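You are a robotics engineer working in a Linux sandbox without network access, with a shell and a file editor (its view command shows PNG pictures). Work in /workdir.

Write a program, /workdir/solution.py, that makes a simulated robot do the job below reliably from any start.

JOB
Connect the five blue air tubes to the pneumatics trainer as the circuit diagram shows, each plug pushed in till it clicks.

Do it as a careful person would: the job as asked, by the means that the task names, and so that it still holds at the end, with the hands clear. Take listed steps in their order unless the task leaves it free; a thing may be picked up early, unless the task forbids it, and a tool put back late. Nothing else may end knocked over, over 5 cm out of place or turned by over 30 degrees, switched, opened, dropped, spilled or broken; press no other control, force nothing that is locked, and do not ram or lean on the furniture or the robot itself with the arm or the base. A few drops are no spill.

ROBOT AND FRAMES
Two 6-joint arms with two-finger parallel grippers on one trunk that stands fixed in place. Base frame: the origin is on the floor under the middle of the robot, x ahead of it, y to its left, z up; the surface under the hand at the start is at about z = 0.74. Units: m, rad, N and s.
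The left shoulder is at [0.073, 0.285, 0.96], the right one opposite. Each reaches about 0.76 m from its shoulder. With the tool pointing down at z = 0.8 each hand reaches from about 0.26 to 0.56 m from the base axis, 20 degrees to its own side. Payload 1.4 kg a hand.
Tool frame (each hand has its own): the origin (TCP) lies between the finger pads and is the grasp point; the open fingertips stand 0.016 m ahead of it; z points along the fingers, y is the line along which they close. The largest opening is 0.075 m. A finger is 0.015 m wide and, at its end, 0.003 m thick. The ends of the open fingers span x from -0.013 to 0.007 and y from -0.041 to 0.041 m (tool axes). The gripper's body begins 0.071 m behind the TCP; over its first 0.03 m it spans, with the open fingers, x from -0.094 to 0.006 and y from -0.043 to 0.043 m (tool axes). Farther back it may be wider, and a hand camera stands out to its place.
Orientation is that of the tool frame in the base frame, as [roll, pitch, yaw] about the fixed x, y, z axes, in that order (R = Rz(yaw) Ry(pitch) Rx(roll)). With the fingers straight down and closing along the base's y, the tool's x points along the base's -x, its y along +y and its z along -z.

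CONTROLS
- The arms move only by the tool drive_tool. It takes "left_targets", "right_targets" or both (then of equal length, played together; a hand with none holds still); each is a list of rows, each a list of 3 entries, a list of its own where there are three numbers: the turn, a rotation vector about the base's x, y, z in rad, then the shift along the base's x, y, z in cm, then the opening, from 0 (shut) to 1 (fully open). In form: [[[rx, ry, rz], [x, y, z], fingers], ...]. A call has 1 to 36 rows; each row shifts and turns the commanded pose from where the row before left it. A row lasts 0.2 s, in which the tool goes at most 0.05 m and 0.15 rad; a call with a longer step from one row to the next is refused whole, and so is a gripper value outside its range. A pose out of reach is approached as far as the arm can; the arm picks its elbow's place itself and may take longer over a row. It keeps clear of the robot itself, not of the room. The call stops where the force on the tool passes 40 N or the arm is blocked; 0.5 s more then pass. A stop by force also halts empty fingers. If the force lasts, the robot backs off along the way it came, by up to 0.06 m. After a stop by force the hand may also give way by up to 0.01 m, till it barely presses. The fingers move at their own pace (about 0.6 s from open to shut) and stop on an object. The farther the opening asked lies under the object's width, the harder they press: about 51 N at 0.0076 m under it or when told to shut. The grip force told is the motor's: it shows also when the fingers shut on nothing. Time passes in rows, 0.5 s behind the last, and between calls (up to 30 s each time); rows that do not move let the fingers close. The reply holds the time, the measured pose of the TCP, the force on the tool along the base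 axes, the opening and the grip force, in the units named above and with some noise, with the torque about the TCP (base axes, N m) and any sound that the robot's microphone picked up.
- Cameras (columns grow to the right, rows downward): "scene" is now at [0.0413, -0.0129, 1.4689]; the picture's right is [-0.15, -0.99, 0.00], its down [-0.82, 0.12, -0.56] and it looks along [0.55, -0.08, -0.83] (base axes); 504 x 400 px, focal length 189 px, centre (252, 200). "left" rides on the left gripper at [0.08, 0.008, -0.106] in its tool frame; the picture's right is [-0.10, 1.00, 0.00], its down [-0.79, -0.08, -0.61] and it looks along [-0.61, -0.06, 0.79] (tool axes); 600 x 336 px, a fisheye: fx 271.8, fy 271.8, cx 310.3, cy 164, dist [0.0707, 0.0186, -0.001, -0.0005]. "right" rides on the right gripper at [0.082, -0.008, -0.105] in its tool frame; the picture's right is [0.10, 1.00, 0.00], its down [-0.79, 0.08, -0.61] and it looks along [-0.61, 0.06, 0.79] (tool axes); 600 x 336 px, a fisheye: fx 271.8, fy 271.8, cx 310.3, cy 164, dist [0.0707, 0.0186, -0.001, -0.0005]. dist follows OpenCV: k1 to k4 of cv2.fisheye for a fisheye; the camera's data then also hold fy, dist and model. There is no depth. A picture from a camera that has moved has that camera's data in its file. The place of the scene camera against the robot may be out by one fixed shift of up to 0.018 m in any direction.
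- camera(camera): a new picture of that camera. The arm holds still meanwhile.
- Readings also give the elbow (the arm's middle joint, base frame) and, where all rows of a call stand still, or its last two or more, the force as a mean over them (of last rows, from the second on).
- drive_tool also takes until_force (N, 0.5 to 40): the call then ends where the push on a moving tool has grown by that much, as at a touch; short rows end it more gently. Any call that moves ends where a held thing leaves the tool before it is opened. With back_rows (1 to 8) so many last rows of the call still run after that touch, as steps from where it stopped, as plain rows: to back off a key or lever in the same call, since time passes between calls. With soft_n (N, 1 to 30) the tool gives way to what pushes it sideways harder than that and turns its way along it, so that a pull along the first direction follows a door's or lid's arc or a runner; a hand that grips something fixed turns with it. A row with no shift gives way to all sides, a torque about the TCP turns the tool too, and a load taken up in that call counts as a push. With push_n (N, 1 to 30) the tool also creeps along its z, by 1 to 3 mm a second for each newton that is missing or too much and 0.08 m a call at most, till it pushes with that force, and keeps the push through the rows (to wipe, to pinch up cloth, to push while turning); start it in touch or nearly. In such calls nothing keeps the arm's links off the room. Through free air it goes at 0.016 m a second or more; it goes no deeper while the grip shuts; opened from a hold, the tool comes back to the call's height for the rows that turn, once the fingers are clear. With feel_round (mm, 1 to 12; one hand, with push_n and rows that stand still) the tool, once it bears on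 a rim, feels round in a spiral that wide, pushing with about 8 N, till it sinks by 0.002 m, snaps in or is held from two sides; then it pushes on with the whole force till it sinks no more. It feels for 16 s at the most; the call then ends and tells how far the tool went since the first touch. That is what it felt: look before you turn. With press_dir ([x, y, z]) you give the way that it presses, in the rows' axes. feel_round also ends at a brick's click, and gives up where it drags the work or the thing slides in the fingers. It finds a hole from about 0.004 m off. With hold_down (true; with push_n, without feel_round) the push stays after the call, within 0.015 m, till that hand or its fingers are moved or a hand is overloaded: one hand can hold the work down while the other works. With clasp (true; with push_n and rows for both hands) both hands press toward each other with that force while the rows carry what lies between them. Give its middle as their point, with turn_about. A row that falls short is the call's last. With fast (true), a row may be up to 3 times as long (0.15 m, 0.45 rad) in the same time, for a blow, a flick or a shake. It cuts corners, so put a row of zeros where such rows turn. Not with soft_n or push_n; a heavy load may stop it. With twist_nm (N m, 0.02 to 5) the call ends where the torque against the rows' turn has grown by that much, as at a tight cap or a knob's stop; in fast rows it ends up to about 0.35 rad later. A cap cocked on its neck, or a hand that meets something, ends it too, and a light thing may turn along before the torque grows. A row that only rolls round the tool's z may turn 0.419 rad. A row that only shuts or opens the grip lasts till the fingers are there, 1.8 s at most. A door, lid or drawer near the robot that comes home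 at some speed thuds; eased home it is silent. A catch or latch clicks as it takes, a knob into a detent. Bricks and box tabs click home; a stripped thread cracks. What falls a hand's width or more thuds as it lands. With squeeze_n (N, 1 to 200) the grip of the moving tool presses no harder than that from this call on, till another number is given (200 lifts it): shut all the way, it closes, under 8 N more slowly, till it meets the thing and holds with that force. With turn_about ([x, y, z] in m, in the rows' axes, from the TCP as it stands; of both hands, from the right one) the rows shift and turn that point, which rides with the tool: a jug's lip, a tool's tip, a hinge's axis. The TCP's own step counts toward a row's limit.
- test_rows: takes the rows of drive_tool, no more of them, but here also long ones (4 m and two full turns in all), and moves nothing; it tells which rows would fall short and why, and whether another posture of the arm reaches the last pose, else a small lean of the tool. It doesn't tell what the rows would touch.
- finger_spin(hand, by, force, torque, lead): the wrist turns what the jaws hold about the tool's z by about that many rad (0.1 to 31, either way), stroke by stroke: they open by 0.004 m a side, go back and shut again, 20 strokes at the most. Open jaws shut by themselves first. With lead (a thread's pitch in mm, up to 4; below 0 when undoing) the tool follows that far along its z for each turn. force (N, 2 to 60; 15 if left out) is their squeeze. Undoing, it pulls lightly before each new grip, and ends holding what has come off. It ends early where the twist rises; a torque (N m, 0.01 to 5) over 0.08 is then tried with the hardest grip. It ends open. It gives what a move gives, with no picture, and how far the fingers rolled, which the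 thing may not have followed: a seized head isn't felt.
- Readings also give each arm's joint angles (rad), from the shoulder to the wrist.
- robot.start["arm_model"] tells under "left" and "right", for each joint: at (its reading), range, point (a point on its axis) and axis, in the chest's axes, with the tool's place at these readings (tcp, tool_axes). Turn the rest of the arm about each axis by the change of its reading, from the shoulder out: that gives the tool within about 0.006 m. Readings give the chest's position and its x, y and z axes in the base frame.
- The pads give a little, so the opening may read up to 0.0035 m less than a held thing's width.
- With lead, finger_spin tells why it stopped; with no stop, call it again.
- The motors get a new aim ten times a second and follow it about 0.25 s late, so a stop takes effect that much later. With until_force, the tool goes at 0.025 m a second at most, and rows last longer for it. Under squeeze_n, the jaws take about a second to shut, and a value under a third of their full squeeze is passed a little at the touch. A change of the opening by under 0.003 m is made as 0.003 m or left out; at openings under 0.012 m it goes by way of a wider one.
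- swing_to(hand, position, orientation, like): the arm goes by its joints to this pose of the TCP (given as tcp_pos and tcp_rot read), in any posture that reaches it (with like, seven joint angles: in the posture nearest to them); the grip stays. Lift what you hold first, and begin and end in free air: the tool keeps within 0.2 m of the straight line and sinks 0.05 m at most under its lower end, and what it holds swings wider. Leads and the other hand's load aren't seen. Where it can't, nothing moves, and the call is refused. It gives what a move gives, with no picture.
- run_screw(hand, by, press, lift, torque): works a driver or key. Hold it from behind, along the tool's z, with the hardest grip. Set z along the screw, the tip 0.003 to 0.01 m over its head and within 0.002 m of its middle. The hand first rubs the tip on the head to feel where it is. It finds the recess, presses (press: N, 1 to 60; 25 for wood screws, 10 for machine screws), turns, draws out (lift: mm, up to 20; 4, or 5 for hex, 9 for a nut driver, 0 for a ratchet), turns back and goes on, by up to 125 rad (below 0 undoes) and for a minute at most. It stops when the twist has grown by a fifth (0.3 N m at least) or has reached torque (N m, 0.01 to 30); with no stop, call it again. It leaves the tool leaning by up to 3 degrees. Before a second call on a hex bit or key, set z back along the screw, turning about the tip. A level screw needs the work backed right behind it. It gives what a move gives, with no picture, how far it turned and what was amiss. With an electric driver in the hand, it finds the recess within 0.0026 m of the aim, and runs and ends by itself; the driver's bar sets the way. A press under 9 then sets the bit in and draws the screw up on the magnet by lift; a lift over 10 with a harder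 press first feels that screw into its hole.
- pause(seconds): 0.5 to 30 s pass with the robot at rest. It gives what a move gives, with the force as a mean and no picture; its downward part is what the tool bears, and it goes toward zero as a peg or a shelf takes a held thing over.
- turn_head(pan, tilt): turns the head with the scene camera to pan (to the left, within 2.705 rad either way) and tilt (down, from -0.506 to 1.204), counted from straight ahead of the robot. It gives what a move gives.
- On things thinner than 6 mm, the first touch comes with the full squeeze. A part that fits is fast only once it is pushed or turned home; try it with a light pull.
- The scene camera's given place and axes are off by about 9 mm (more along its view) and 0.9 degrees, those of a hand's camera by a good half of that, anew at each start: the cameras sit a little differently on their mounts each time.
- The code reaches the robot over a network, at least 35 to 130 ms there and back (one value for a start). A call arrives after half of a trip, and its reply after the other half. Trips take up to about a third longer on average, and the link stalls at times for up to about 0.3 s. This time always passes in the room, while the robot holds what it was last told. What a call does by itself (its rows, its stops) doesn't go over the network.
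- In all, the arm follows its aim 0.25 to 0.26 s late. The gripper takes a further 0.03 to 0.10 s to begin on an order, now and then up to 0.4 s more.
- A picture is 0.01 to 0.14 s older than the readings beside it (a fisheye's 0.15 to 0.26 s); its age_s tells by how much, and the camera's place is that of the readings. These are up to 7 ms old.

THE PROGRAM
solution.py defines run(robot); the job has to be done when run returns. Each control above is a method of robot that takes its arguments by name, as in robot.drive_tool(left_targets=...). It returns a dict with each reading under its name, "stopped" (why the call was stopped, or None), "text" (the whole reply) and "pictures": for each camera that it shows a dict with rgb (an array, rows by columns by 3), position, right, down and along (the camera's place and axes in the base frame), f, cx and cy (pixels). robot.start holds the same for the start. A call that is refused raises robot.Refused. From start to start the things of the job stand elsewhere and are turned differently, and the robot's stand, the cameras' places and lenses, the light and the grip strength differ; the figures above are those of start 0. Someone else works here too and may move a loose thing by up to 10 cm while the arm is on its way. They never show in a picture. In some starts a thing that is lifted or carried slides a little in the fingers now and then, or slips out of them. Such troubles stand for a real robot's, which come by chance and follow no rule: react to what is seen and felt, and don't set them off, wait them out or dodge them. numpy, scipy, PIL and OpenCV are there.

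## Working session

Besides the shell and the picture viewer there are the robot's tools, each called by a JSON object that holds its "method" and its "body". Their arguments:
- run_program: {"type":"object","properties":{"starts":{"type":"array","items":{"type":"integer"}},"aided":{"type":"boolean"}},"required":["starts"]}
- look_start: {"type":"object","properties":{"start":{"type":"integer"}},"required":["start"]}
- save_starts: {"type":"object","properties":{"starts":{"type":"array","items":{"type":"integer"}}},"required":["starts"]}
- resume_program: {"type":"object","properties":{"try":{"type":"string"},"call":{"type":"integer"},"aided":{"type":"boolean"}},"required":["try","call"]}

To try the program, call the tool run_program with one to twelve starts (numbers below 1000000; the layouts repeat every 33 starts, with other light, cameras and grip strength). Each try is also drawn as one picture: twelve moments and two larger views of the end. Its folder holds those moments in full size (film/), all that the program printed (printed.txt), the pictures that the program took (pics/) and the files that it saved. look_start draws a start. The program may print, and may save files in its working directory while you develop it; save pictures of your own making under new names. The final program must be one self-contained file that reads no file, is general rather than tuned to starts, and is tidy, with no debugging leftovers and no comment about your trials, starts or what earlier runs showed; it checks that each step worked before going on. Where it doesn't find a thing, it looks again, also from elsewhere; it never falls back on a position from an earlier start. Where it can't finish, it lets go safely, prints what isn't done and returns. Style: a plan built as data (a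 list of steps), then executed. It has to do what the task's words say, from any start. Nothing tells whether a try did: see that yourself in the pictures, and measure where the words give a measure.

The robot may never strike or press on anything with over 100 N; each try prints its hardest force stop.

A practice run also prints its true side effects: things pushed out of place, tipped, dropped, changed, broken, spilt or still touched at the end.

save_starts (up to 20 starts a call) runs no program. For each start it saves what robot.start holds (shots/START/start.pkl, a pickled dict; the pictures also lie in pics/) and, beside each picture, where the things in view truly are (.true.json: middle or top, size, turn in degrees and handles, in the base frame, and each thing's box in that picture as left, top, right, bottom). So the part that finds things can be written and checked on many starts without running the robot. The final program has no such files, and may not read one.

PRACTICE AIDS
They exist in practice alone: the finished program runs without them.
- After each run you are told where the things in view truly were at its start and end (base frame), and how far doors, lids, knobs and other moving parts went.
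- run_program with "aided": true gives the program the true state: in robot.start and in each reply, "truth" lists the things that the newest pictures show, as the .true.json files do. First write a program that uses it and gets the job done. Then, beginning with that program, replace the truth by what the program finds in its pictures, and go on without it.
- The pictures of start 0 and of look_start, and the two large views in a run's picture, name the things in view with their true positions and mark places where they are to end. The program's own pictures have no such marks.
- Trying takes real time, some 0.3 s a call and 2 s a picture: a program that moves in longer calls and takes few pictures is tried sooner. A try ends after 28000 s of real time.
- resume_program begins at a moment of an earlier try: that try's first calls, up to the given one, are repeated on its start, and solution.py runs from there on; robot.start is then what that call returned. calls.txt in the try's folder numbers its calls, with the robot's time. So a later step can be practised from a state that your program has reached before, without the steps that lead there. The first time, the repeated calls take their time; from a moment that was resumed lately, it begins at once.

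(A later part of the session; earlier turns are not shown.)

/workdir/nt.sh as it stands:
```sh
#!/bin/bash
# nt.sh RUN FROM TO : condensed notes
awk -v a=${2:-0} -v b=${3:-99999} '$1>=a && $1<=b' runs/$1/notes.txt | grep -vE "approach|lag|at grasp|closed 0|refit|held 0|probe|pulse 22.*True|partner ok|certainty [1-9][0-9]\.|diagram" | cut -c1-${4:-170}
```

```bash
cd /workdir && cat src/3_arm.py src/4_grasp.py src/6_plan.py src/9_debug.py dev_log.py dev_run.py
```

```text
# ---------------------------------------------------------------- the arms

class Arm:
    """One arm: keeps track of its commanded pose and moves it in true coordinates."""

    STIFFNESS = np.array([80, 80, 80, 11, 10, 10])
    FRICTION_MISS = np.repeat([0.004, 0.02], 3)
    MAX_ROWS = 36

    def __init__(self, robot, side):
        self.robot, self.side = robot, side
        self.sign = 1 if side == "left" else -1
        chest = pose(robot.start["chest position"], orthonormal(robot.start["chest axes"]).T)
        self.chain = Chain(robot.start["arm_model"][side], chest)
        self.calibration = None
        self.play = np.zeros(6)
        self.aim_off = np.zeros(3)
        self.opening = 1.0
        self.clicks = 0
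        self._note(robot.start)
        self.command = self.read
        self.camera_in_tool = inverse(self.read) @ Camera(robot.start["pictures"][side]).read_frame

    def _note(self, reply):
        roll, pitch, yaw = reply[f"{self.side}_tcp_rot"]
        turn = rotation(yaw * Z_AXIS) @ rotation(pitch * Y_AXIS) @ rotation(roll * X_AXIS)
        self.read = pose(reply[f"{self.side}_tcp_pos"], turn)
        self.angles = np.array(reply[f"{self.side}_joint angles"])[self.chain.live]
        self.gap = reply[f"{self.side}_opening"]
        self.clicks += "snap" in reply.get("text", "")

    def _bend(self, angles):
        if self.calibration is None:
            return np.eye(4)
        return self.calibration.bend(self.side, self.chain.posture(angles), self.play)

    @property
    def true(self):
        return self._bend(self.angles) @ self.read

    @property
    def holds_plug(self):
        return self.opening == 0 and 0.008 < self.gap < 0.0125

    def to_read(self, target):
        """The reading at which the tool truly has the given pose."""
        read = target
        for _ in range(3):
            read = inverse(self._bend(self.chain.solve(read)[0])) @ target
        return read

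    def room(self, target, elbow=0.3):
        """Least distance of a joint from its limits at a true pose; below 0 out of reach.

        The elbow counts as at its limit when it is bent by the given angle.
        """
        angles, error = self.chain.solve(inverse(self._bend(self.chain.solve(target)[0])) @ target)
        low, high = self.chain.limits.T
        margins = np.minimum(angles - np.r_[low[:2], elbow, low[3:]], high - angles)
        return margins.min() if error < 5e-4 else -1 - error

    def glide(self, *commands, stride=0.045, rest=0, ease=False):
        """Straight moves through commanded poses, then rows at rest; tells whether all ran."""
        poses = [self.command]
        for command in commands:
            start, step = poses[-1], difference(poses[-1], command)
            count = int(max(np.linalg.norm(step[:3]) / stride, np.linalg.norm(step[3:]) / 0.145)) + 1
            poses += [advanced(start, step * (k + 1) / count) for k in range(count)]
        if ease:
            poses[-1:] = [advanced(poses[-2], share * difference(*poses[-2:])) for share in (0.6, 0.9, 1)]
        poses += poses[-1:] * rest
        steps = [difference(start, end) for start, end in zip(poses, poses[1:])]
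        rows = [[step[3:].tolist(), (100 * step[:3]).tolist(), self.opening] for step in steps]
        for first in range(0, len(rows), self.MAX_ROWS):
            batch = rows[first:first + self.MAX_ROWS]
            reply = self.robot.drive_tool(**{f"{self.side}_targets": batch})
            self._note(reply)
            self.command = self.read if reply["stopped"] else poses[first + len(batch)]
            if reply["stopped"]:
                debug("stopped", self.side, reply["stopped"])
                return False
        return True

    def travel(self, *targets, stride=0.035):
        """Move through true poses in free air and come to rest gently.

        A miss beyond what friction explains means that the command is not where it is thought to be.
        """
        reads = [self.to_read(target) for target in targets]
        for _ in range(5):
            if self.glide(*reads, stride=stride, rest=1, ease=True):
                miss = difference(reads[-1], self.read)
                excess = miss - np.clip(miss, -self.FRICTION_MISS, self.FRICTION_MISS)
                self.command = advanced(self.command, 0.7 * excess)
                if (abs(excess) < self.FRICTION_MISS).all():
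                    return
                debug("resync", miss * 1e3)
            reads = reads[-1:]
        raise Trouble(f"the {self.side} hand does not get where it should")

    def carry(self, *targets):
        """Move what the hand holds in short stages, and no farther once it is lost or caught."""
        for target in targets:
            start, step = self.command, difference(self.command, self.to_read(target))
            count = int(max(np.linalg.norm(step[:3]) / 0.032, np.linalg.norm(step[3:]) / 0.28)) + 1
            for stage in range(1, count + 1):
                if not self.glide(advanced(start, step * stage / count), stride=0.017) or self.gap < 0.002:
                    raise Trouble("the fingers have lost their hold")
                debug("  lag", (self.command - self.read)[:3, 3] * 1e3)
                if np.linalg.norm((self.command - self.read)[:3, 3]) > 0.02:
                    raise Trouble("the tube is caught")

    def approach(self, target, way, tolerance, tries=4):
        """Come to a true pose along the vector `way`, again if the tool ends off that line.

        The joints stick, so each try is aimed off by a part of the errors so far.
        """
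        read, along = self.to_read(target), unit(way)
        for _ in range(tries):
            aim = shifted(read, self.aim_off)
            self.glide(shifted(aim, -way), stride=0.01)
            self.glide(aim, stride=0.004, rest=1)
            error = (read - self.read)[:3, 3]
            debug("  approach", error * 1e3)
            self.aim_off = np.clip(self.aim_off + 0.5 * error, -0.004, 0.004)
            if np.linalg.norm(np.cross(error, along)) < tolerance:
                return

    def press(self, read, point, along, forces):
        """Press with a point of the tool by aiming the soft joints past a read pose.

        The force runs through the given values, as fast as the rows allow; tells whether all ran.
        """
        angles = self.chain.solve(read)[0]
        give = along @ self.chain.jacobian(angles, apply(read, point))[:3] / self.STIFFNESS
        base = inverse(self.chain.forward(angles)[0]) @ read

        def aim(force):
            return shifted(self.chain.forward(angles + force * give)[0] @ base, self.aim_off)

        step = difference(aim(0), aim(1))
        per_row = min(0.046 / np.linalg.norm(step[:3]), 0.14 / np.linalg.norm(step[3:]))
        ramps = [np.linspace(start, end, int(abs(end - start) / per_row) + 2)[1:]
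                 for start, end in zip(forces, forces[1:])]
        return self.glide(*map(aim, np.concatenate([forces[:1], *ramps])), stride=0.049)

    def grip(self, width):
        self.opening = float(width / FULL_OPENING)
        self.glide(rest=2)

    def look(self, wanted, holding=False):
        """A picture of the hand camera, placed by the landmarks that it shows."""
        picture = self.robot.camera(camera=self.side)["pictures"][self.side]
        shot = Shot(picture)
        shot.sighting = Sighting(self.side, Camera(picture), self.chain.posture(self.angles))
        self.calibration.learn(shot, wanted)
        self.play = self.calibration.play(shot.sighting)
        free = gripper_mask(shot, self.camera_in_tool @ self.calibration.mount(self.side), self.gap)
        shot.layers = colour_layers(shot, self.calibration.table, free)
        if holding:
            shot.layers[..., SEEN] = 1
        return shot

    def rise(self):
        """Straight up until the hand is clear of the trainer."""
        if self.true[2, 3] < TABLE_HEIGHT + 0.1:
            self.glide(shifted(self.read, (TABLE_HEIGHT + 0.12 - self.true[2, 3]) * Z_AXIS), stride=0.03)

    def park(self):
        self.rise()
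        self.travel(hand_pose([0.27, 0.42 * self.sign, 1.0], 0.0))


# ---------------------------------------------------------------- grasps

@dataclass
class Grasp:
    """A way to take a plug: the hand's tilt against it, the place along it, the opening.

    The plug then goes into `port`, or the hand drags it through the poses of `way`.
    """
    arm: Arm
    plug: Plug
    tilt: float = 0.45
    place: float = -0.01
    gap: float = 0.03
    cost: float = 0.0
    port: int = None
    way: list = None

    @property
    def hand(self):
        """The tool's pose, with the fingertips level with the plug's underside."""
        lowest = 0.016 * np.cos(self.tilt) + 0.0055 * np.sin(self.tilt)
        return self.plug.frame @ hand_pose([self.place, 0, lowest - PLUG_RADIUS], self.tilt)

    def hindrance(self, obstacles, table):
        """How deep the fingers, on their way down, would come into other things."""
        hand = self.hand
        x, y, z = apply(inverse(hand), obstacles[:, :3]).T
        radius, kind = obstacles[:, 3:].T
        front = np.interp(z, [-0.035, -0.01, 0.0085, 0.016], [-0.046, -0.024, -0.0125, -0.005])
        thickness = np.interp(z, [-0.062, -0.03, -0.008, 0.016], [0.025, 0.012, 0.004, 0.003])
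        beside = np.max([front - x, x - 0.0055, z - 0.016], 0) - radius
        outside = abs(y) - self.gap / 2 - radius
        struck = np.maximum(beside, outside - np.where(kind == RIGID, thickness, 0.003))
        brushed = np.maximum(beside, outside - thickness)
        corners = [[x, side * (self.gap / 2 + 0.004), z] for side in (-1, 1)
                   for x, z in ((0.0055, 0.016), (-0.0125, 0.0085), (-0.024, -0.01))]
        to_trainer = -apply(inverse(table) @ hand, corners)[:, 0].max()
        overhang = apply(inverse(table) @ hand, HAND_OUTLINE)[:, 1].max() - SIDE_ROOM
        return (max(0.003 - min(struck.min(initial=1), to_trainer), 0)
                + 0.15 * max(0.003 - brushed.min(initial=1), 0) + 0.2 * max(overhang, 0))


def best_grasp(arm, plug, obstacles, table, tilts, places=(-0.010, -0.006, -0.014)):
    """The least hindered grasp; `tilts` gives the extra cost of each tilt that may be used."""
    grasps = []
    for tilt, extra in tilts.items():
        room = arm.room(Grasp(arm, plug, tilt).hand)
        if room > 0.02:
            for place, gap in itertools.product(places, (0.03, 0.024, 0.019)):
                grasp = Grasp(arm, plug, tilt, place, gap)
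                depth = grasp.hindrance(obstacles, table)
                grasp.cost = (400 * depth + 1000 * max(depth - 0.005, 0) + extra + 2 * max(0.15 - room, 0)
                              + 40 * abs(place - places[0]) + 20 * (0.03 - gap))
                grasps.append(grasp)
    return min(grasps, key=lambda grasp: grasp.cost, default=None)


def crowding(plug, obstacles, table):
    """How badly a plug would lie that is expected somewhere near the given place."""
    return 150 * Grasp(None, plug, gap=0.045).hindrance(obstacles, table)


def drag_cost(start, end, obstacles):
    """The cost of moving shut fingers over the table: the way, and how far they push hanging tubes."""
    fixed = obstacles[obstacles[:, 4] != LOOSE]
    way = np.linspace(start[:2, 3], end[:2, 3], 20)
    gaps = np.linalg.norm(way[:, None] - fixed[:, :2], axis=-1) - fixed[:, 3] - 0.01
    touching = np.maximum.accumulate((gaps < 0).any(1))
    length = np.linalg.norm(way[-1] - way[0])
    pushed = length * touching.mean()
    return (3 * length + 30 * pushed + 200 * max(pushed - 0.035, 0)
            + 20 * (gaps[:, fixed[:, 4] == RIGID] < 0.005).any())


class TipSearch:
    """Where the held plug's tip truly is against where it is thought to be, as weighted guesses.

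    The camera leaves most doubt along its line of sight; each touch at the port narrows it.
    """

    MOUTH_RADIUS, FACE_RADIUS = 0.0025, 0.008
    MOUTH_DEPTH, FACE_DEPTH, WALL_DEPTH = 0.0039, 0.002, 0.013

    def __init__(self, sight, count=6000):
        random = np.random.default_rng(0)

        def scatter(usual, rare):
            spread = np.where(random.random((count, 1)) < 0.8, usual, rare)
            return spread * random.normal(size=spread.shape)

        self.errors = scatter([0.0012], [0.005]) * sight + scatter([0.0009] * 3, [0.0025] * 3)
        self.weights = np.full(count, 1 / count)

    def _radii(self, tip):
        return np.linalg.norm((tip + self.errors)[:, 1:], axis=1)

    def _weigh(self, likelihood):
        self.weights = self.weights * likelihood / (self.weights @ likelihood)

    def chance(self, tip):
        """That the tip, thought to be at this place, is in the port's mouth."""
        return self.weights @ (self._radii(tip) < self.MOUTH_RADIUS)

    def best_aim(self):
        aims = -self.errors[np.random.default_rng(0).choice(len(self.weights), 150, p=self.weights)]
        near = self.weights * (self._radii(max(aims, key=self.chance)) < self.MOUTH_RADIUS)
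        return -near @ self.errors / near.sum()

    def touched(self, tip):
        radii = self._radii(tip)
        depths = np.select([radii < self.MOUTH_RADIUS, radii < self.FACE_RADIUS],
                           [self.MOUTH_DEPTH, self.FACE_DEPTH], self.WALL_DEPTH)
        self._weigh(np.exp(-0.5 * ((tip[0] + self.errors[:, 0] - depths) / 0.0007) ** 2) + 0.003)

    def missed(self, tip):
        self._weigh(np.where(self._radii(tip) < self.MOUTH_RADIUS, 0.08, 1))




# ---------------------------------------------------------------- the plan

ROUNDS = 3


@dataclass
class Step:
    name: str
    action: callable
    arguments: tuple = ()


def describe(pair):
    return " to ".join(PORT_NAMES[port] for port in pair)


def preparing_steps(job):
    return ([Step("find the trainer", job.locate_trainer)]
            + [Step(f"calibrate the {arm.side} camera", job.calibrate, (arm,)) for arm in job.arms]
            + [Step("read the diagram", job.read_circuit)])


def connecting_steps(job):
    """The missing tubes from left to right, a short one before a long one that spans it."""
    return ([Step(f"connect {describe(pair)}", job.connect, (pair,)) for pair in sorted(job.missing(), key=max)]
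            + [Step("inspect the plugs", job.inspect)])


def leaving_steps(job):
    return [Step(f"clear the {arm.side} hand", arm.park) for arm in job.arms]


def execute(step, robot):
    """Carry out one step; tells whether it worked."""
    try:
        step.action(*step.arguments)
    except (Trouble, robot.Refused, np.linalg.LinAlgError) as reason:
        print(f"Could not {step.name}: {reason}")
        return False
    return True


def run(robot):
    job = Job(robot)
    debug_job(job)
    prepared = all(execute(step, robot) for step in preparing_steps(job))
    for _ in range(ROUNDS):
        if prepared and job.missing():
            for step in connecting_steps(job):
                execute(step, robot)
    for step in leaving_steps(job):
        execute(step, robot)
    if not prepared:
        print("Not done: no tube is connected.")
    elif job.missing():
        print("Not done:", ", ".join(map(describe, job.missing())))
    else:
        print("All five tubes are connected.")


ROBOT = None
def debug(*items):
    with np.printoptions(suppress=True, precision=3, linewidth=200):
        text=' '.join(str(np.array(i) if isinstance(i, list) and i and isinstance(i[0], (float, np.floating)) else (round(float(i), 4) if isinstance(i, (float, np.floating)) else (i.round(1) if isinstance(i,np.ndarray) and i.dtype.kind=='f' and abs(i).max()>1.01 else i))) for i in items)
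    if ROBOT is None: print(text)
    else: ROBOT.note(text)
def true_plugs():
    return [t for t in (getattr(ROBOT,'truth',None) or []) if t['name']=='tube plug']
def debug_error(frame):
    T=true_plugs()
    if not T: return None
    t=min(T,key=lambda t:np.linalg.norm(t['centre']-frame[:3,3]))
    return np.r_[(frame[:3,3]-t['centre'])*1e3,(np.degrees(np.arctan2(frame[1,0],frame[0,0]))-t['yaw'])%180-90,np.degrees(np.arcsin(frame[2,0])),t['tilt']-90]
def debug_scene(scene):
    if ROBOT is not None: ROBOT.scene(scene)
def debug_partner(scene,seated,plug):
    T=true_plugs()
    if len(T)%2 or not T: return plug
    i=int(np.argmin([np.linalg.norm(t['centre']-seated.centre) for t in T])); c=np.array(T[i^1]['centre'])
    right=min(scene.loose,key=lambda p:np.linalg.norm(p.centre-c),default=None)
    if right is None or np.linalg.norm(right.centre-c)>0.012: debug('PARTNER NOT FOUND',c); return plug
    debug('partner','ok' if right is plug else 'WRONG',(c-seated.centre)*1e3,np.degrees(right.yaw))
    return right
JOB=None
def debug_job(job):
    global JOB
    JOB=job

import pickle, traceback
class Logged:
    """robot proxy that records every call"""
    def __init__(s, robot):
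        global ROBOT
        ROBOT=s; s._r=robot; s.start=robot.start; s.Refused=robot.Refused; s.log=[('start',{},robot.start)]; s.truth=robot.start.get('truth'); s.notes=[]; s.scenes=[]; s.extra={}
    def __getattr__(s, name):
        def call(**kw):
            r=getattr(s._r,name)(**kw); s.log.append((name,kw,r))
            if name=='camera': s.truth=r.get('truth')
            if 'heard' in r['text'] and 'snap' not in r['text']: s.note('HEARD '+r['text'].split('heard')[1][:60])
            return r
        return call
    def note(s,text): s.notes.append(f'{len(s.log)-1} {text}')
    def scene(s,scene):
        s.scenes.append((len(s.log)-1,[(sh.read_frame,sh.frame) for sh in scene.shots],sorted(scene.seated)))
    def dump(s,extra=None):
        open('notes.txt','w').write('\n'.join(s.notes)+'\n'); pickle.dump((s.log,dict(s.extra,scenes=s.scenes,extra=extra)),open('log.pkl','wb'))

_run=run
def run(robot):
    robot=Logged(robot)
    try: _run(robot); robot.camera(camera='scene')
    except Exception: debug(traceback.format_exc()); print(traceback.format_exc()[-200:])
    finally: print('calls',len(robot.log)); robot.dump(JOB.calibration.values)
```

```bash
cd /workdir && cat src/1_calib.py; cat t33.py t34.py tv.py showpics.py ed.py
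```

```text
# ---------------------------------------------------------------- calibration

def find_trainer(shot):
    """Rough place of the air port from the red, yellow and green modules, or None."""
    step = 0.005
    points = plane_grid(pose([0, 0, TABLE_HEIGHT + 0.065]), (0.25, 0.9), (-0.75, 0.75), step)
    red, green, blue = np.moveaxis(np.log(shot.sample(shot.rgb, points, 100.0) + 10), -1, 0)
    modules = [(red - green, -0.003, 0.05), (np.minimum(red, green) - blue, -0.267, 0.08),
               (green - np.maximum(red, blue), -0.381, 0.08)]
    score = 1.0
    for colour, y, width in modules:
        smooth = cv2.blur(colour, (int(width / step) | 1, 9))
        inside, *around = [np.roll(smooth, (-round((0.02 + dx) / step), -round((y + dy) / step)), (0, 1))
                           for dx, dy in ((0, 0), (0, width), (0, -width), (-0.08, 0))]
        score = score * np.cbrt(np.maximum(inside - np.max(around, 0), 0))
    if score.max() < 0.15:
        return None
    x, y, _ = points.reshape(-1, 3)[score.argmax()]
    return np.array([x, y, TABLE_HEIGHT + PORT_HEIGHT])


def colours_around(rgb, places, radius):
    """The module colour that surrounds each place in a picture."""
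    circle = radius * direction(np.arange(16) * np.pi / 8)[:, :2]
    red, green, blue = np.moveaxis(np.log(sample(rgb, places[:, None] + circle) + 10), -1, 0)
    shares = [np.median(excess, -1) for excess in
              (red - green - 0.55, np.minimum(red, green) - blue - 0.7, green - red - 0.2, 0 * red)]
    return np.array(["red", "yellow", "green", "grey"])[np.argmax(shares, 0)]


def find_ports(shot, trainer):
    """Pixels and module colours of blue discs with a dark bore near the trainer's front."""
    step = 0.0008
    front = trainer @ pose(turn=rotation(np.pi / 2 * Y_AXIS))
    points = plane_grid(front, (-0.09, 0.09), (PORT_Y[-1] - 0.09, 0.09), step)
    rgb = blurred(shot.sample(shot.rgb, points), 0.0009 / step)
    light, blue = np.log(rgb[..., 2] + 10), blueness(rgb)
    disc = ring_samples(light, 0.005 / step)
    outside = np.median(ring_samples(blue, 0.012 / step), 0)
    plausible = ((disc.min(0) - light > 0.12)
                 & (ring_samples(blue, 0.005 / step).min(0) - outside > 0.05))
    bores = peaks(blurred(light, 0.003 / step) - blurred(light, 0.001 / step), plausible, 9)[:20]
    return (shot.pixels(sample(points.astype(np.float32), bores)),
            colours_around(rgb, bores, 0.016 / step))


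def find_dots(shot, board):
    """Pixels and box colours of white dots near the diagram's board."""
    step = 0.0008
    points = plane_grid(board, (-0.09, 0.09), (-0.42, 0.42), step)
    rgb = shot.sample(shot.rgb, points)
    light = blurred(np.log(rgb.min(-1) + 30), 0.001 / step)
    rim = np.minimum(ring_samples(light, 0.0065 / step, 12), ring_samples(light, 0.008 / step, 12))
    plausible = ring_samples(light, 0.0022 / step).min(0) - rim.max(0) > 0.15
    white = np.maximum(light - cv2.dilate(light, np.ones((11, 11), np.uint8)) + 0.3, 0)
    dots = peaks(blurred(white, 0.003 / step), plausible, 9)[:25]
    return (shot.pixels(sample(points.astype(np.float32), dots)),
            colours_around(rgb, dots, 0.010 / step))


def find_fingertips(shot, backdrop, camera_in_tool):
    """Pixels of both open fingertips in a grey picture, or None."""
    tips = []
    for side in (-1, 1):
        tip = shot.pixels(FINGERTIP * [1, side, 1], camera_in_tool)
        outline = shot.pixels(FINGER_OUTLINE * [1, side, 1], camera_in_tool) - tip
        fine = np.zeros((21 * 8, 21 * 8), np.uint8)
        cv2.fillPoly(fine, [np.round((outline + [10.5, 7.5]) * 8 - 0.5).astype(np.int32)], 255)
        wedge = cv2.resize(fine, (21, 21), interpolation=cv2.INTER_AREA).astype(np.float32)
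        corner = np.round(tip).astype(int) - 60
        window = backdrop[corner[1]:corner[1] + 121, corner[0]:corner[0] + 121]
        match = cv2.matchTemplate(-window, wedge, cv2.TM_CCOEFF_NORMED)
        places = peaks(match, match > 0.88, 15)
        if not len(places):
            return None
        tips.append(corner + places[0] + [10, 7])
    return np.array(tips)


def associate(expected, covariance, found, odds):
    """The likeliest joint matching of landmarks to detections: its log odds and index pairs."""
    count = len(expected)
    each = np.arange(count)

    def gains(mean, spread, free):
        blocks = spread.reshape(count, 2, count, 2)[each, :, each, :] + 1e-6 * np.eye(2)
        gap = found[None] - mean.reshape(count, 1, 2)
        distance = np.einsum("nmi,nij,nmj->nm", gap, np.linalg.inv(blocks), gap)
        gain = odds - 0.5 * (distance + np.log(abs(np.linalg.det(blocks)))[:, None])
        return np.where(free & (distance < 14), gain, -np.inf)

    def grow(i, j):
        mean, spread, free = expected.ravel(), covariance, np.isfinite(odds)
        total, pairs = first[i, j], []
        while True:
            pairs.append((i, j))
            free[i], free[:, j] = False, False
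            rows = slice(2 * i, 2 * i + 2)
            weight = spread[:, rows] @ np.linalg.inv(spread[rows, rows])
            mean, spread = mean + weight @ (found[j] - mean[rows]), spread - weight @ spread[rows]
            gain = gains(mean, spread, free)
            i, j = np.unravel_index(gain.argmax(), gain.shape)
            if gain[i, j] < 0:
                return total, pairs
            total += gain[i, j]

    first = gains(expected.ravel(), covariance, np.isfinite(odds))
    seeds = np.argwhere(np.isfinite(first))
    seeds = seeds[np.argsort(-first[tuple(seeds.T)])[:50]]
    return max((grow(*seed) for seed in seeds), default=(0, []))


@dataclass
class Sighting:
    """Ports and diagram dots (landmarks 0 to 9 and 10 to 19) seen in one picture."""
    side: str
    camera: Camera
    posture: Posture
    landmarks: list = field(default_factory=list)
    pixels: np.ndarray = None
    slack: np.ndarray = None
    linear: tuple = None


class Calibration:
    """Joint estimate of the trainer, the diagram, and each arm's and camera's errors.

    World values: the trainer's x, y, z, yaw and, against it, the diagram's.
    Arm values: six joint offsets, the flex of four joints per N m, the lean
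    of the arm's base, and the turn and shift of the camera on its mount.
    In its usual posture an arm's joint errors turn the tool without shifting it.
    """

    WORLD_SPREAD = [0.03, 0.03, 0.002, 0.012, 0.02, 0.1, 0.002, 0.06]
    ARM_MEAN = [0] * 6 + [0.0008, 0.00043, 0.005, 0] + [0] * 9
    ARM_SPREAD = ([0.009, 0.007, 0.008, 0.05, 0.025, 0.045] + [0.0004, 0.0004, 0.0015, 0.0015]
                  + [0.003, 0.004, 0.001] + [0.007] * 3 + [0.004, 0.004, 0.008])
    WORLD, ARMS = np.arange(8), {"left": np.arange(8, 27), "right": np.arange(27, 46)}
    USUAL_SLACK = np.array([0.002, 0.0005, 0.0005, 0.001, 0.0012, 0.001])
    RARE_SLACK = np.array([0.005, 0.002, 0.002, 0.012, 0.006, 0.004])
    PIXEL_NOISE = 0.35

    def __init__(self, air_port, usual):
        self.usual = usual
        self.prior = np.r_[air_port, 0, 0.157, -0.3, 0.112, 0, self.ARM_MEAN, self.ARM_MEAN]
        self.spread = np.r_[self.WORLD_SPREAD, self.ARM_SPREAD, self.ARM_SPREAD]
        self.values, self.covariance = self.prior.copy(), np.diag(self.spread ** 2)
        self.sightings, self.fingertips = [], {}

    @staticmethod
    def _frames(world):
        trainer = pose(world[:3], rotation(world[3] * Z_AXIS))
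        lean = rotation(world[7] * Z_AXIS) @ rotation((np.pi / 2 + DIAGRAM_LEAN) * Y_AXIS)
        return trainer, trainer @ pose(world[4:7], lean)

    def _bend(self, side, arm, posture, play=0.0):
        usual, flex = self.usual[side], np.r_[0, arm[6:10], 0]
        motion = shifted(turn_about(posture.points[0], arm[10:13]),
                         -usual.levers @ (arm[:6] + flex * usual.torques))
        for point, axis, error in zip(posture.points, posture.axes, arm[:6] + flex * posture.torques + play):
            motion = motion @ turn_about(point, axis * error)
        return motion

    @staticmethod
    def _mount(arm):
        return pose(arm[16:19], rotation(arm[13:16]))

    @property
    def trainer(self):
        return self._frames(self.values)[0]

    @property
    def table(self):
        """The trainer's frame, lowered to the table top."""
        return shifted(self.trainer, -PORT_HEIGHT * Z_AXIS)

    @property
    def board(self):
        """The diagram's frame: x runs down the board, y along its row of dots."""
        return self._frames(self.values)[1]

    def bend(self, side, posture, play=0.0):
        """The motion that carries a read pose into the true one."""
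        return self._bend(side, self.values[self.ARMS[side]], posture, play)

    def mount(self, side):
        return self._mount(self.values[self.ARMS[side]])

    def _expect(self, sighting):
        """Expected pixels of all landmarks, and their slopes against the values."""
        def project(values):
            trainer, board = self._frames(values)
            arm = values[len(self.WORLD):]
            camera = (self._bend(sighting.side, arm, sighting.posture) @ sighting.camera.read_frame
                      @ self._mount(arm))
            landmarks = np.vstack([apply(trainer, PORTS), apply(board, DOTS)])
            return sighting.camera.pixels(landmarks, camera).ravel()

        if sighting.linear is None or abs(sighting.linear[0] - self.values).max() > 0.002:
            used = np.r_[self.WORLD, self.ARMS[sighting.side]]
            pixels, local = jacobian(project, self.values[used])
            slope = np.zeros((len(pixels), len(self.values)))
            slope[:, used] = local
            sighting.linear = (self.values, pixels, slope)
        values, pixels, slope = sighting.linear
        return pixels + slope @ (self.values - values), slope

    def _noise(self, side, slope, slack, pixel_noise):
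        play = slack * slope[:, self.ARMS[side][:6]]
        return play @ play.T + pixel_noise ** 2 * np.eye(len(slope))

    def _term(self, sighting):
        """Residuals, slopes and noise of one sighting."""
        expected, slope = self._expect(sighting)
        rows = (2 * np.array(sighting.landmarks)[:, None] + [0, 1]).ravel()
        return (sighting.pixels.ravel() - expected[rows], slope[rows],
                self._noise(sighting.side, slope[rows], sighting.slack, self.PIXEL_NOISE))

    def _fingertip_term(self, side):
        shot, camera_in_tool, tips = self.fingertips[side]

        def project(values):
            camera = camera_in_tool @ self._mount(values[self.ARMS[side]])
            return shot.pixels(FINGERTIP * [[1, -1, 1], [1, 1, 1]], camera).ravel()

        expected, slope = jacobian(project, self.values)
        return tips.ravel() - expected, slope, self.PIXEL_NOISE ** 2 * np.eye(4)

    def _solve(self):
        for _ in range(2):
            information = np.diag(self.spread ** -2.0)
            pull = information @ (self.prior - self.values)
            for residual, slope, noise in itertools.chain(
                    map(self._term, self.sightings), map(self._fingertip_term, self.fingertips)):
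                weighted = np.linalg.solve(noise, slope).T
                information, pull = information + weighted @ slope, pull + weighted @ residual
            self.covariance = np.linalg.inv(information)
            self.values = self.values + self.covariance @ pull

    def add_fingertips(self, side, shot, camera_in_tool, tips):
        self.fingertips[side] = (shot, camera_in_tool, tips)
        self._solve()

    def play(self, sighting):
        """How far each joint stood off the model when the picture was taken."""
        if not sighting.landmarks:
            return np.zeros(6)
        residual, slope, noise = self._term(sighting)
        joints = slope[:, self.ARMS[sighting.side][:6]]
        return sighting.slack ** 2 * (joints.T @ np.linalg.solve(noise, residual))

    def place(self, shot):
        """Give a picture its best known camera pose."""
        side, posture = shot.sighting.side, shot.sighting.posture
        shot.frame = self.bend(side, posture, self.play(shot.sighting)) @ shot.read_frame @ self.mount(side)

    def _detect(self, shot, wanted):
        """Detected pixels, and the log odds that each shows each wanted landmark."""
        found, colours = find_ports(shot, self.trainer)
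        same_kind = (np.arange(len(wanted)) < len(PORTS))[:, None].repeat(len(found), 1)
        if wanted[len(PORTS):].any():
            dots, dot_colours = find_dots(shot, self.board)
            is_dot = (np.arange(len(wanted)) >= len(PORTS))[:, None].repeat(len(dots), 1)
            found, colours = np.vstack([found, dots]), np.r_[colours, dot_colours]
            same_kind = np.hstack([same_kind, is_dot])
        odds = np.where(np.array(2 * PORT_COLOURS)[:, None] == colours, 9.0, 3.0)
        return found, np.where(same_kind & wanted[:, None], odds, -np.inf)

    def learn(self, shot, wanted):
        """Look for the wanted landmarks in a picture and improve the estimate by them."""
        sighting, values, covariance, earlier = shot.sighting, self.values, self.covariance, self.sightings
        familiar = sum(other.side == sighting.side for other in earlier) >= 4
        for pixel_noise in (0.6,) if familiar else (1.5, 0.6):
            self.place(shot)
            found, odds = self._detect(shot, wanted)
            expected, slope = self._expect(sighting)
            expected = (expected + slope @ (values - self.values)).reshape(-1, 2)
            matches = []
            for slack, surprise in ((self.USUAL_SLACK, 0), (self.RARE_SLACK, 4)):
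                spread = slope @ covariance @ slope.T + self._noise(sighting.side, slope, slack, pixel_noise)
                gain, pairs = associate(expected, spread, found, odds)
                matches.append((gain - surprise, pairs, slack))
            gain, pairs, sighting.slack = max(matches, key=lambda match: match[0])
            if gain < (5 if familiar else 25):
                self.values, self.covariance, self.sightings = values, covariance, earlier
                sighting.landmarks = []
                break
            sighting.landmarks = [i for i, _ in pairs]
            sighting.pixels = found[[j for _, j in pairs]]
            self.sightings = earlier + [sighting]
            self._solve()
        self.place(shot)
        if sighting.landmarks and sighting.slack is self.RARE_SLACK: debug("RARE", len(pairs), self.play(sighting) * 1e3)


# ---------------------------------------------------------------- the diagram

def pairings(items):
    """Every way to split the items into pairs."""
    if not items:
        yield []
    for k in range(1, len(items)):
        for rest in pairings(items[1:k] + items[k + 1:]):
            yield [(items[0], items[k])] + rest


def read_diagram(shots, board):
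    """The pairs of ports that the blue arcs join, or None if they are not clear."""
    step, top, half_width = 0.001, -0.01, 0.22
    points = plane_grid(board, (top, 0.16), (-half_width, half_width), step)
    ink = np.zeros(points.shape[:2], np.float32)
    for shot in shots:
        ridges = cv2.morphologyEx(blueness(shot.sample(shot.rgb, points)), cv2.MORPH_TOPHAT,
                                  np.ones((11, 11), np.uint8))
        ink = np.maximum(ink, np.clip((ridges - 0.04) / 0.06, 0, 1))
    angles = np.linspace(0, np.pi, 60)
    leads, depths = np.meshgrid([0.010, 0.015, 0.020], np.arange(0.015, 0.13, 0.001))
    down = leads[..., None] + depths[..., None] * np.sin(angles)
    cover = {}
    for a, b in itertools.combinations(range(len(DOTS)), 2):
        along = DOTS[a, 1] + (DOTS[b, 1] - DOTS[a, 1]) * (1 - np.cos(angles)) / 2 + 0 * down
        cover[a, b] = sample(ink, np.stack([along + half_width, down - top], -1) / step).mean(-1).max()
    best, second = sorted(pairings(list(range(len(DOTS)))),
                          key=lambda pairs: -sum(cover[pair] for pair in pairs))[:2]
    lead = sum(cover[pair] for pair in best) - sum(cover[pair] for pair in second)
    debug("diagram", best, [cover[p] for p in best], lead)
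    return best if min(cover[pair] for pair in best) > 0.8 and lead > 0.25 else None


"""offline: run the new chooser on the scenes of an old run"""
import sys,pickle,numpy as np,mkstate,time,importlib,core
rec=[]
def hook(m):
    def ds(s):
        fr=sys._getframe(2); job=fr.f_locals['self']
        rec.append((m.ROBOT and len(m.ROBOT.log)-1,s.shots,job.calibration.values.copy(),set(job.seated),fr.f_locals.get('pair'),job.busy.side,job.calibration.usual))
    m.debug_scene=ds
m,out=mkstate.replay(sys.argv[1],hook=hook)
log,_=pickle.load(open(f'runs/{sys.argv[1]}/log.pkl','rb'))
def sh(s):
    n=core.Shot.__new__(core.Shot); n.__dict__.update(s.__dict__); return n
pickle.dump(({k:v for k,v in log[0][2].items()},[(c,[sh(s) for s in shots],v,se,p,b) for c,shots,v,se,p,b,u in rec]),open(f'/tmp/sc_{sys.argv[1]}.pkl','wb'))
import sys,pickle,time,types
from core import *
import core
start,rec=pickle.load(open(f'/tmp/sc_{sys.argv[1]}.pkl','rb'))
job=Job(types.SimpleNamespace(start=start)); job.calibration=Calibration(np.zeros(3),{a.side:a.chain.usual for a in job.arms}); job.circuit=[(0,1),(2,6),(3,4),(5,8),(7,9)]
for a in job.arms: a.calibration=job.calibration
for c,shots,v,se,pair,b in rec:
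    if len(sys.argv)>2 and str(c) not in sys.argv[2:]: continue
    job.calibration.values=v; job.seated=se; job.busy=job.arms[b=='right']; t=time.time()
    scene=Scene(shots,job.calibration,se,[p for p in job.circuit if set(p)<=se]); t1=time.time()
    g=job.choose(scene,sorted(pair,key=lambda p:p not in se),[],True)
    if g: debug(c,'GRASP',pair,g.arm.side,g.port,apply(inverse(scene.table),g.plug.centre),g.plug.yaw,g.tilt,g.gap,g.way and (len(g.way),difference(g.hand,g.way[-1]).round(2)),'t',t1-t,time.time()-t1)
"""tv.py RUN call... : top views of survey scenes with traces"""
import sys,pickle,types,os,lib,viz,subprocess
from core import *
run=sys.argv[1]
if not os.path.exists(f'/tmp/sc_{run}.pkl'): subprocess.run(['python3','t33.py',run],stdout=subprocess.DEVNULL)
def load(run):
    start,rec=pickle.load(open(f'/tmp/sc_{run}.pkl','rb'))
    job=Job(types.SimpleNamespace(start=start)); job.calibration=Calibration(np.zeros(3),{a.side:a.chain.usual for a in job.arms}); job.circuit=[(0,1),(2,6),(3,4),(5,8),(7,9)]
    for a in job.arms: a.calibration=job.calibration
    return job,rec
job,rec=load(run); ims=[]
for c,shots,v,se,pair,b in rec:
    if str(c) not in sys.argv[2:] and len(sys.argv)>2: continue
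    job.calibration.values=v; job.seated=se; job.busy=job.arms[b=='right']
    scene=Scene(shots,job.calibration,se,[p for p in job.circuit if set(p)<=se])
    im=viz.topview(shots,scene.table,scene.plugs,[scene.curve(p) for p in scene.plugs]); cv2.putText(im,str(c),(5,370),0,0.6,(255,255,0),2); ims.append(im)
    ix={p:i for i,p in enumerate(scene.plugs)}
    print(c,'pairs',[(ix[a],ix[b]) for a,b in scene.partner.items() if ix[a]<ix[b]],{(ix[a],ix[b]):round(float(x),1) for (a,b),x in scene.costs.items() if ix[a]<ix[b]})
lib.save('a',lib.grid(ims,2),1)
import sys,lib,cv2,pickle,numpy as np
log,_=pickle.load(open(f'runs/{sys.argv[1]}/log.pkl','rb')); ims=[]
for c in sys.argv[2:]:
    i=int(c)
    while log[i][0]!='camera': i-=1
    h=log[i][1]['camera']; im=np.array(log[i][2]['pictures'][h]['rgb']); im=im[::-1,::-1] if h!='scene' else cv2.resize(im[60:330,10:494],(600,336))
    im=np.ascontiguousarray(im); cv2.putText(im,f'{i} {h}',(5,20),0,0.6,(255,255,0),2); ims.append(im)
lib.save('a',lib.grid(ims,3 if len(ims)>4 else 2),1 if len(ims)>4 else 1.3)
def sub(path,old,new):
    s=open(path).read(); assert s.count(old)==1,(path,old[:60],s.count(old)); open(path,'w').write(s.replace(old,new))
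def between(path,start,end,new):
    s=open(path).read(); assert s.count(start)==1,(start,s.count(start)); a=s.index(start); b=s.index(end,a) if end else len(s); open(path,'w').write(s[:a]+new+s[b:])
```

```bash
cd /workdir && ./nt.sh 030_start58 200 520 150 | head -80; echo; ./nt.sh 030_start52 395 440 190
```

```text
222 options [('l', 2, -0.012, 0.7), ('l', 6, -0.033, 1.7), ('r', 6, -0.108, 4.8), ('l', 2, -0.061, 5.5), ('r', 6, -0.291, 8.4)]
222 GRASP [2, 6] left 2 [-0.142 -0.366  0.006] -1.5325 0.45 -0.01 0.03 0.7232 None
253 pulse 22 [ 0.2 -0.2 -0.1] False
271 options [('l', None, 0.047, 1.6), ('l', None, 0.074, 2.2), ('r', None, 0.074, 2.3), ('l', None, 0.092, 2.5), ('l', None, 0.127, 10.5)]
271 GRASP [2, 6] left None [-0.148 -0.307  0.008] -2.687 0.0 -0.01 0.03 0.2849 (2, array([-0.01,  0.03,  0.  ,  0.  ,  0.  ,  1.64]))
277 closed on tube 0.0108
296 certainty 0.0
296 partner WRONG [-125.3 -168.5  -36.4] -57.1305
296 options []
296 no grasp
304 certainty 0.0
304 partner WRONG [-125.3 -168.5  -36.4] -56.8791
304 options []
304 no grasp
312 certainty 0.0
312 partner WRONG [-125.3 -168.5  -36.4] -57.371
312 options []
312 no grasp
320 certainty 0.0
320 partner WRONG [-125.3 -168.5  -36.4] -57.1124
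320 options []
320 no grasp
328 certainty 0.0
328 partner WRONG [-125.3 -168.5  -36.4] -57.5358
328 options []
328 no grasp
336 certainty 0.0
336 partner WRONG [-125.3 -168.5  -36.4] -57.4395
336 options []
336 no grasp
344 certainty 0.0
344 partner WRONG [-125.3 -168.5  -36.4] -57.3238
344 options []
344 no grasp
352 certainty 0.0
352 partner WRONG [-125.3 -168.5  -36.4] -57.4338
352 options []
352 no grasp
360 certainty 0.0
360 partner WRONG [-125.3 -168.6  -36.4] -57.5104
360 options []
360 no grasp
368 certainty 0.0
368 partner WRONG [-125.3 -168.6  -36.4] -57.5012
368 options []
368 no grasp
376 certainty 0.0
376 partner WRONG [-125.3 -168.6  -36.4] -57.4691
376 options []
376 no grasp
384 options [('l', None, 0.059, 4.2), ('r', None, 0.059, 4.2), ('r', 8, -0.107, 4.6), ('l', 5, -0.06, 4.8), ('l', None, 0.099, 4.9)]
384 GRASP [5, 8] left None [-0.138 -0.295  0.009] -1.0511 0.0 -0.01 0.03 2.9487 (2, array([ 0.  , -0.04,  0.  , -0.  , -0.  ,  1.05]))
390 closed on tube 0.0104
407 options [('r', 8, 0.026, 2.7), ('r', 8, -0.106, 4.0), ('l', 5, -0.059, 4.1), ('r', 5, -0.059, 4.5), ('r', 8, -0.289, 7.3)]
407 GRASP [5, 8] right 8 [-0.125 -0.328  0.011] -0.9527 0.3 -0.01 0.03 2.7346 None
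428 TROUBLE the tube is caught
440 options [('r', 5, -0.057, 0.5), ('r', 8, -0.105, 0.5), ('l', 5, -0.057, 0.6), ('r', 8, -0.29, 3.4), ('r', 5, -0.264, 4.4)]
440 GRASP [5, 8] right 5 [-0.082 -0.411  0.008] 0.2605 0.6 -0.01 0.03 0.5218 None
479 options [('r', 8, -0.085, 0.0)]
479 GRASP [5, 8] right 8 [-0.1   -0.439  0.006] -0.8204 0.45 -0.01 0.03 0.0 None
481 RARE 3 [-3.4 -0.9  0.  -7.2  4.1 -2.7]
518 options [('r', 7, -0.262, 0.6), ('r', 9, -0.289, 1.7)]
518 GRASP [7, 9] right 7 [-0.078 -0.616  0.005] -0.8201 0.45 -0.01 0.03 0.6397 None

416 stopped right stopped in row 2 (right hand): the force on the tool passed its limit at 40 N (the readings are from after the stop); the commanded pose is now the measured one
416 TROUBLE the fingers have lost their hold
428 options [('r', 7, -0.199, 0.8), ('r', 9, -0.249, 10.0)]
428 GRASP [7, 9] right 7 [-0.047 -0.404  0.006] 0.0292 0.45 -0.01 0.03 0.7548 None
```

```bash
cd /workdir && export OMP_NUM_THREADS=1 OPENBLAS_NUM_THREADS=1 && time python3 tv.py 030_start58 222 271 296 384 && awk '$1>=385 && $1<=420' runs/030_start52/notes.txt | cut -c1-160
```

```text
Traceback (most recent call last):
  File "/workdir/tv.py", line 11, in <module>
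    job,rec=load(run); ims=[]
            ~~~~^^^^^
  File "/workdir/tv.py", line 7, in load
    start,rec=pickle.load(open(f'/tmp/sc_{run}.pkl','rb'))
              ~~~~~~~~~~~^^^^^^^^^^^^^^^^^^^^^^^^^^^^^^^^^
ModuleNotFoundError: No module named 'sol'

real	2m4.549s
user	2m4.226s
sys	0m2.476s
```

View /workdir/v/a.png

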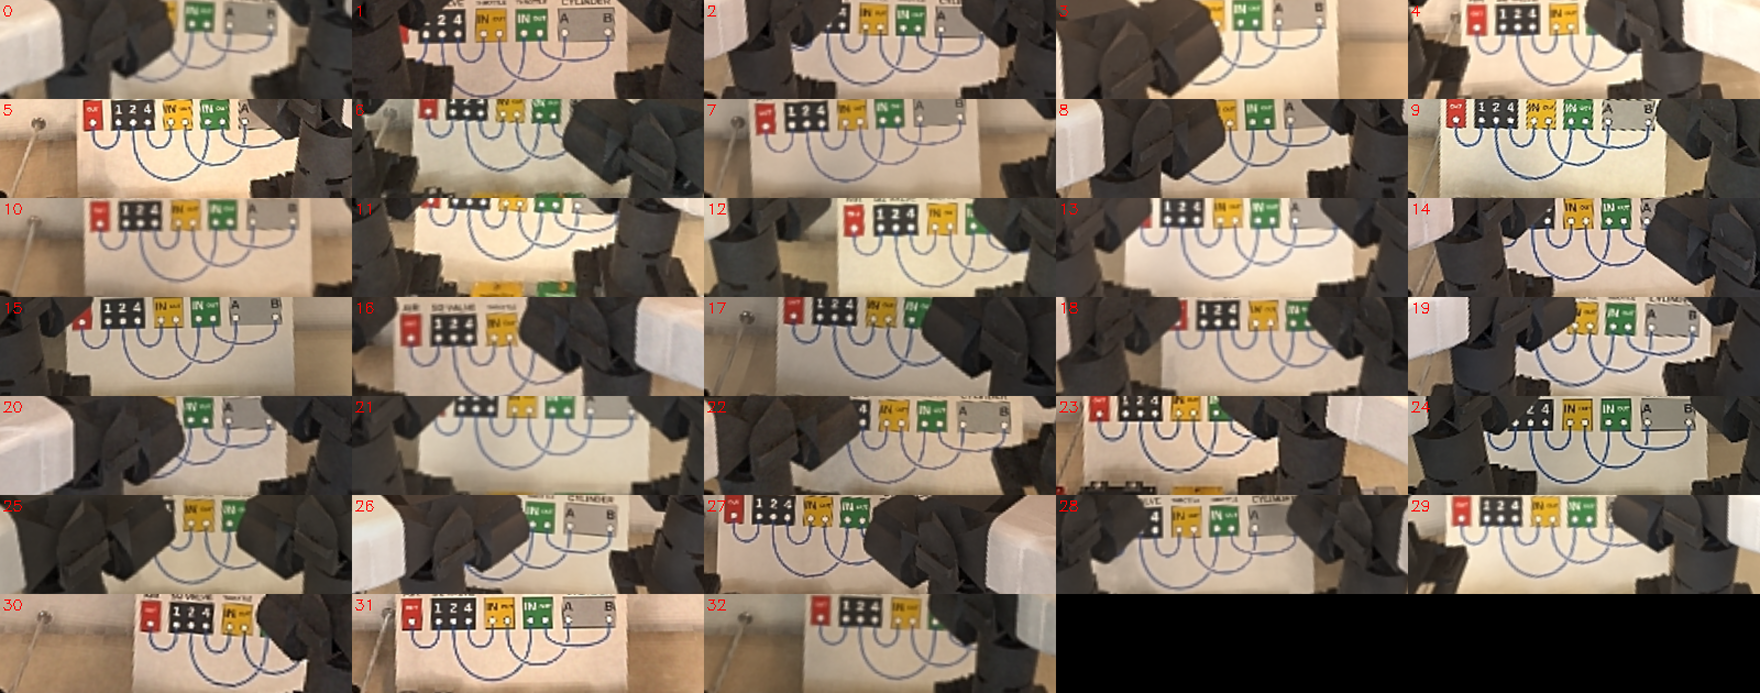

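```bash
cd /workdir && export OMP_NUM_THREADS=1 OPENBLAS_NUM_THREADS=1 && cat mkstate.py && sed -i 's/^import sys,pickle,types,os,lib,viz,subprocess/import sys,pickle,types,os,lib,viz,subprocess,core; sys.modules["sol"]=core/' tv.py && sed -i 's/^import core$/import core; sys.modules["sol"]=core/' t34.py && time python3 tv.py 030_start58 222 271 296 384 && awk '$1>=385 && $1<=420' runs/030_start52/notes.txt | cut -c1-160
```

```text
"""replay a logged run offline up to a call and pickle the Job:  mkstate.py RUN CALL"""
import sys,pickle,types,copyreg,io,os,numpy as np
class Stop(BaseException): pass
def replay(run,call=10**9,source=None,hook=None):
    log,ex=pickle.load(open(f'/workdir/runs/{run}/log.pkl','rb'))
    m=types.ModuleType('sol'); sys.modules['sol']=m
    exec(compile(open(source or f'/workdir/runs/{run}/solution.py').read(),'sol','exec'),m.__dict__)
    out={}
    class R:
        start=log[0][2]; Refused=RuntimeError; n=0
        def __getattr__(s,name):
            def f(**kw):
                if R.n>=min(call,len(log)-1):
                    if not out:
                        fr=sys._getframe(); loc={}
                        while fr: loc={**fr.f_locals,**loc} if fr.f_code.co_filename=='sol' else loc; fr=fr.f_back
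                        job=getattr(m,'JOB',None) or loc['job']
                        for a in job.arms:
                            c=m.Arm(R,a.side)
                            for n,k,r in log[1:R.n+1]:
                                if n=='camera': continue
                                c._note(r)
                                for w,p,o in k.get(a.side+'_targets',[]): c.command=m.advanced(c.command,np.r_[np.array(p)/100,w]); c.opening=o
                                if r['stopped'] and a.side+'_targets' in k: c.command=c.read
                            a.command,a.opening=c.command,c.opening
                        out.update(job=job,loc=loc,blob=dumps(m,(job,{k:loc[k] for k in('held','port','pair') if k in loc})))
                    raise Stop
                R.n+=1; assert log[R.n][0]==name,(R.n,name,log[R.n][0]); return log[R.n][2]
            return f
    m.Logged.dump=lambda s,*a:None
    if hook: hook(m)
    try: m.run(R())
    except Stop: pass
    return m,out
def dumps(m,obj):
    class P(pickle.Pickler):
        def persistent_id(s,o):
            if isinstance(o,m.Logged): return 'robot'
            if isinstance(o,np.ndarray) and o.size>50000: return 'none'
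    f=io.BytesIO(); P(f).dump(obj); return f.getvalue()
if __name__=='__main__':
    m,out=replay(sys.argv[1],int(sys.argv[2])); open('/workdir/state.pkl','wb').write(out['blob']); print(len(out['blob']),out['job'].seated)
222 pairs [(6, 7), (8, 9), (4, 5), (1, 3), (0, 2)] {(0, 1): 45.7, (0, 2): 12.9, (0, 3): 48.7, (0, 5): 13.2, (1, 2): 48.0, (1, 3): 12.7, (2, 3): 47.2, (2, 4): 21.0, (4, 5): 19.3}
271 pairs [(5, 6), (8, 9), (3, 4), (1, 2), (0, 7)] {(0, 1): 50.8, (0, 7): 20.1, (1, 2): 15.2, (1, 3): 15.2, (2, 4): 24.9, (3, 4): 17.3}
296 pairs [(6, 7), (9, 10), (3, 4), (0, 2)] {(0, 1): 46.0, (0, 2): 13.9, (0, 4): 14.2, (0, 5): 49.0, (2, 3): 31.2, (3, 4): 16.0}
384 pairs [(5, 6), (8, 9), (3, 4), (0, 1)] {(0, 1): 10.3, (0, 2): 46.2, (0, 3): 11.5, (1, 4): 27.3, (3, 4): 12.2}
385 refit [-0.003  0.275 -0.578] 0.69 [0.637 0.873 0.971] [ -1.6   0.9  -0.6 -79.6  -4.5  -4. ]
387   approach [-2.1  1.1 -1.1]
388 at grasp [ 1.  -1.2  0.8  7.3 -1.3 -3.2]
389 closed on tube 0.0107
390   lag [ 0.6 -0.7  1.8]
391   lag [-0.5 -3.   3.3]
392   lag [ 0.5 -3.4  3.8]
393   lag [-0.1 -3.1  3.3]
394   lag [ 1.5 -3.7  5.1]
395   lag [ 3.4 -3.5  6.1]
396   lag [ 2.6 -2.3  5.2]
397   lag [ 2.3 -2.3  4.5]
398   lag [ 2.2 -2.6  5.9]
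399   lag [ 2.  -2.5  5.6]
400   lag [ 2.  -2.4  4.9]
401   lag [ 0.9 -3.3  5.2]
402   lag [ 2.  -3.7  1.5]
403   lag [ 1.1 -2.5  3.1]
404   lag [ 1.8 -0.6  1. ]
405   lag [ 1.8 -0.2 -0.2]
406   lag [ 2.3 -0.6 -0.4]
407   lag [ 1.4 -1.6 -0.8]
408   lag [ 1.1 -1.8 -0.1]
409   lag [ 0.949 -0.87  -0.938]
410   lag [-0.3 -2.  -1.6]
411   lag [ 0.8 -1.9 -0.2]
412   lag [ 0.2 -1.3 -0.1]
413   lag [ 0.8 -1.8 -0.3]
414   lag [-0.3 -2.7 -0.2]
415   lag [-1.  -1.4 -0.6]
416 stopped right stopped in row 2 (right hand): the force on the tool passed its limit at 40 N (the readings are from after the stop); the commanded pose is no
416 TROUBLE the fingers have lost their hold
real	0m14.950s
user	0m14.480s
sys	0m0.483s
```

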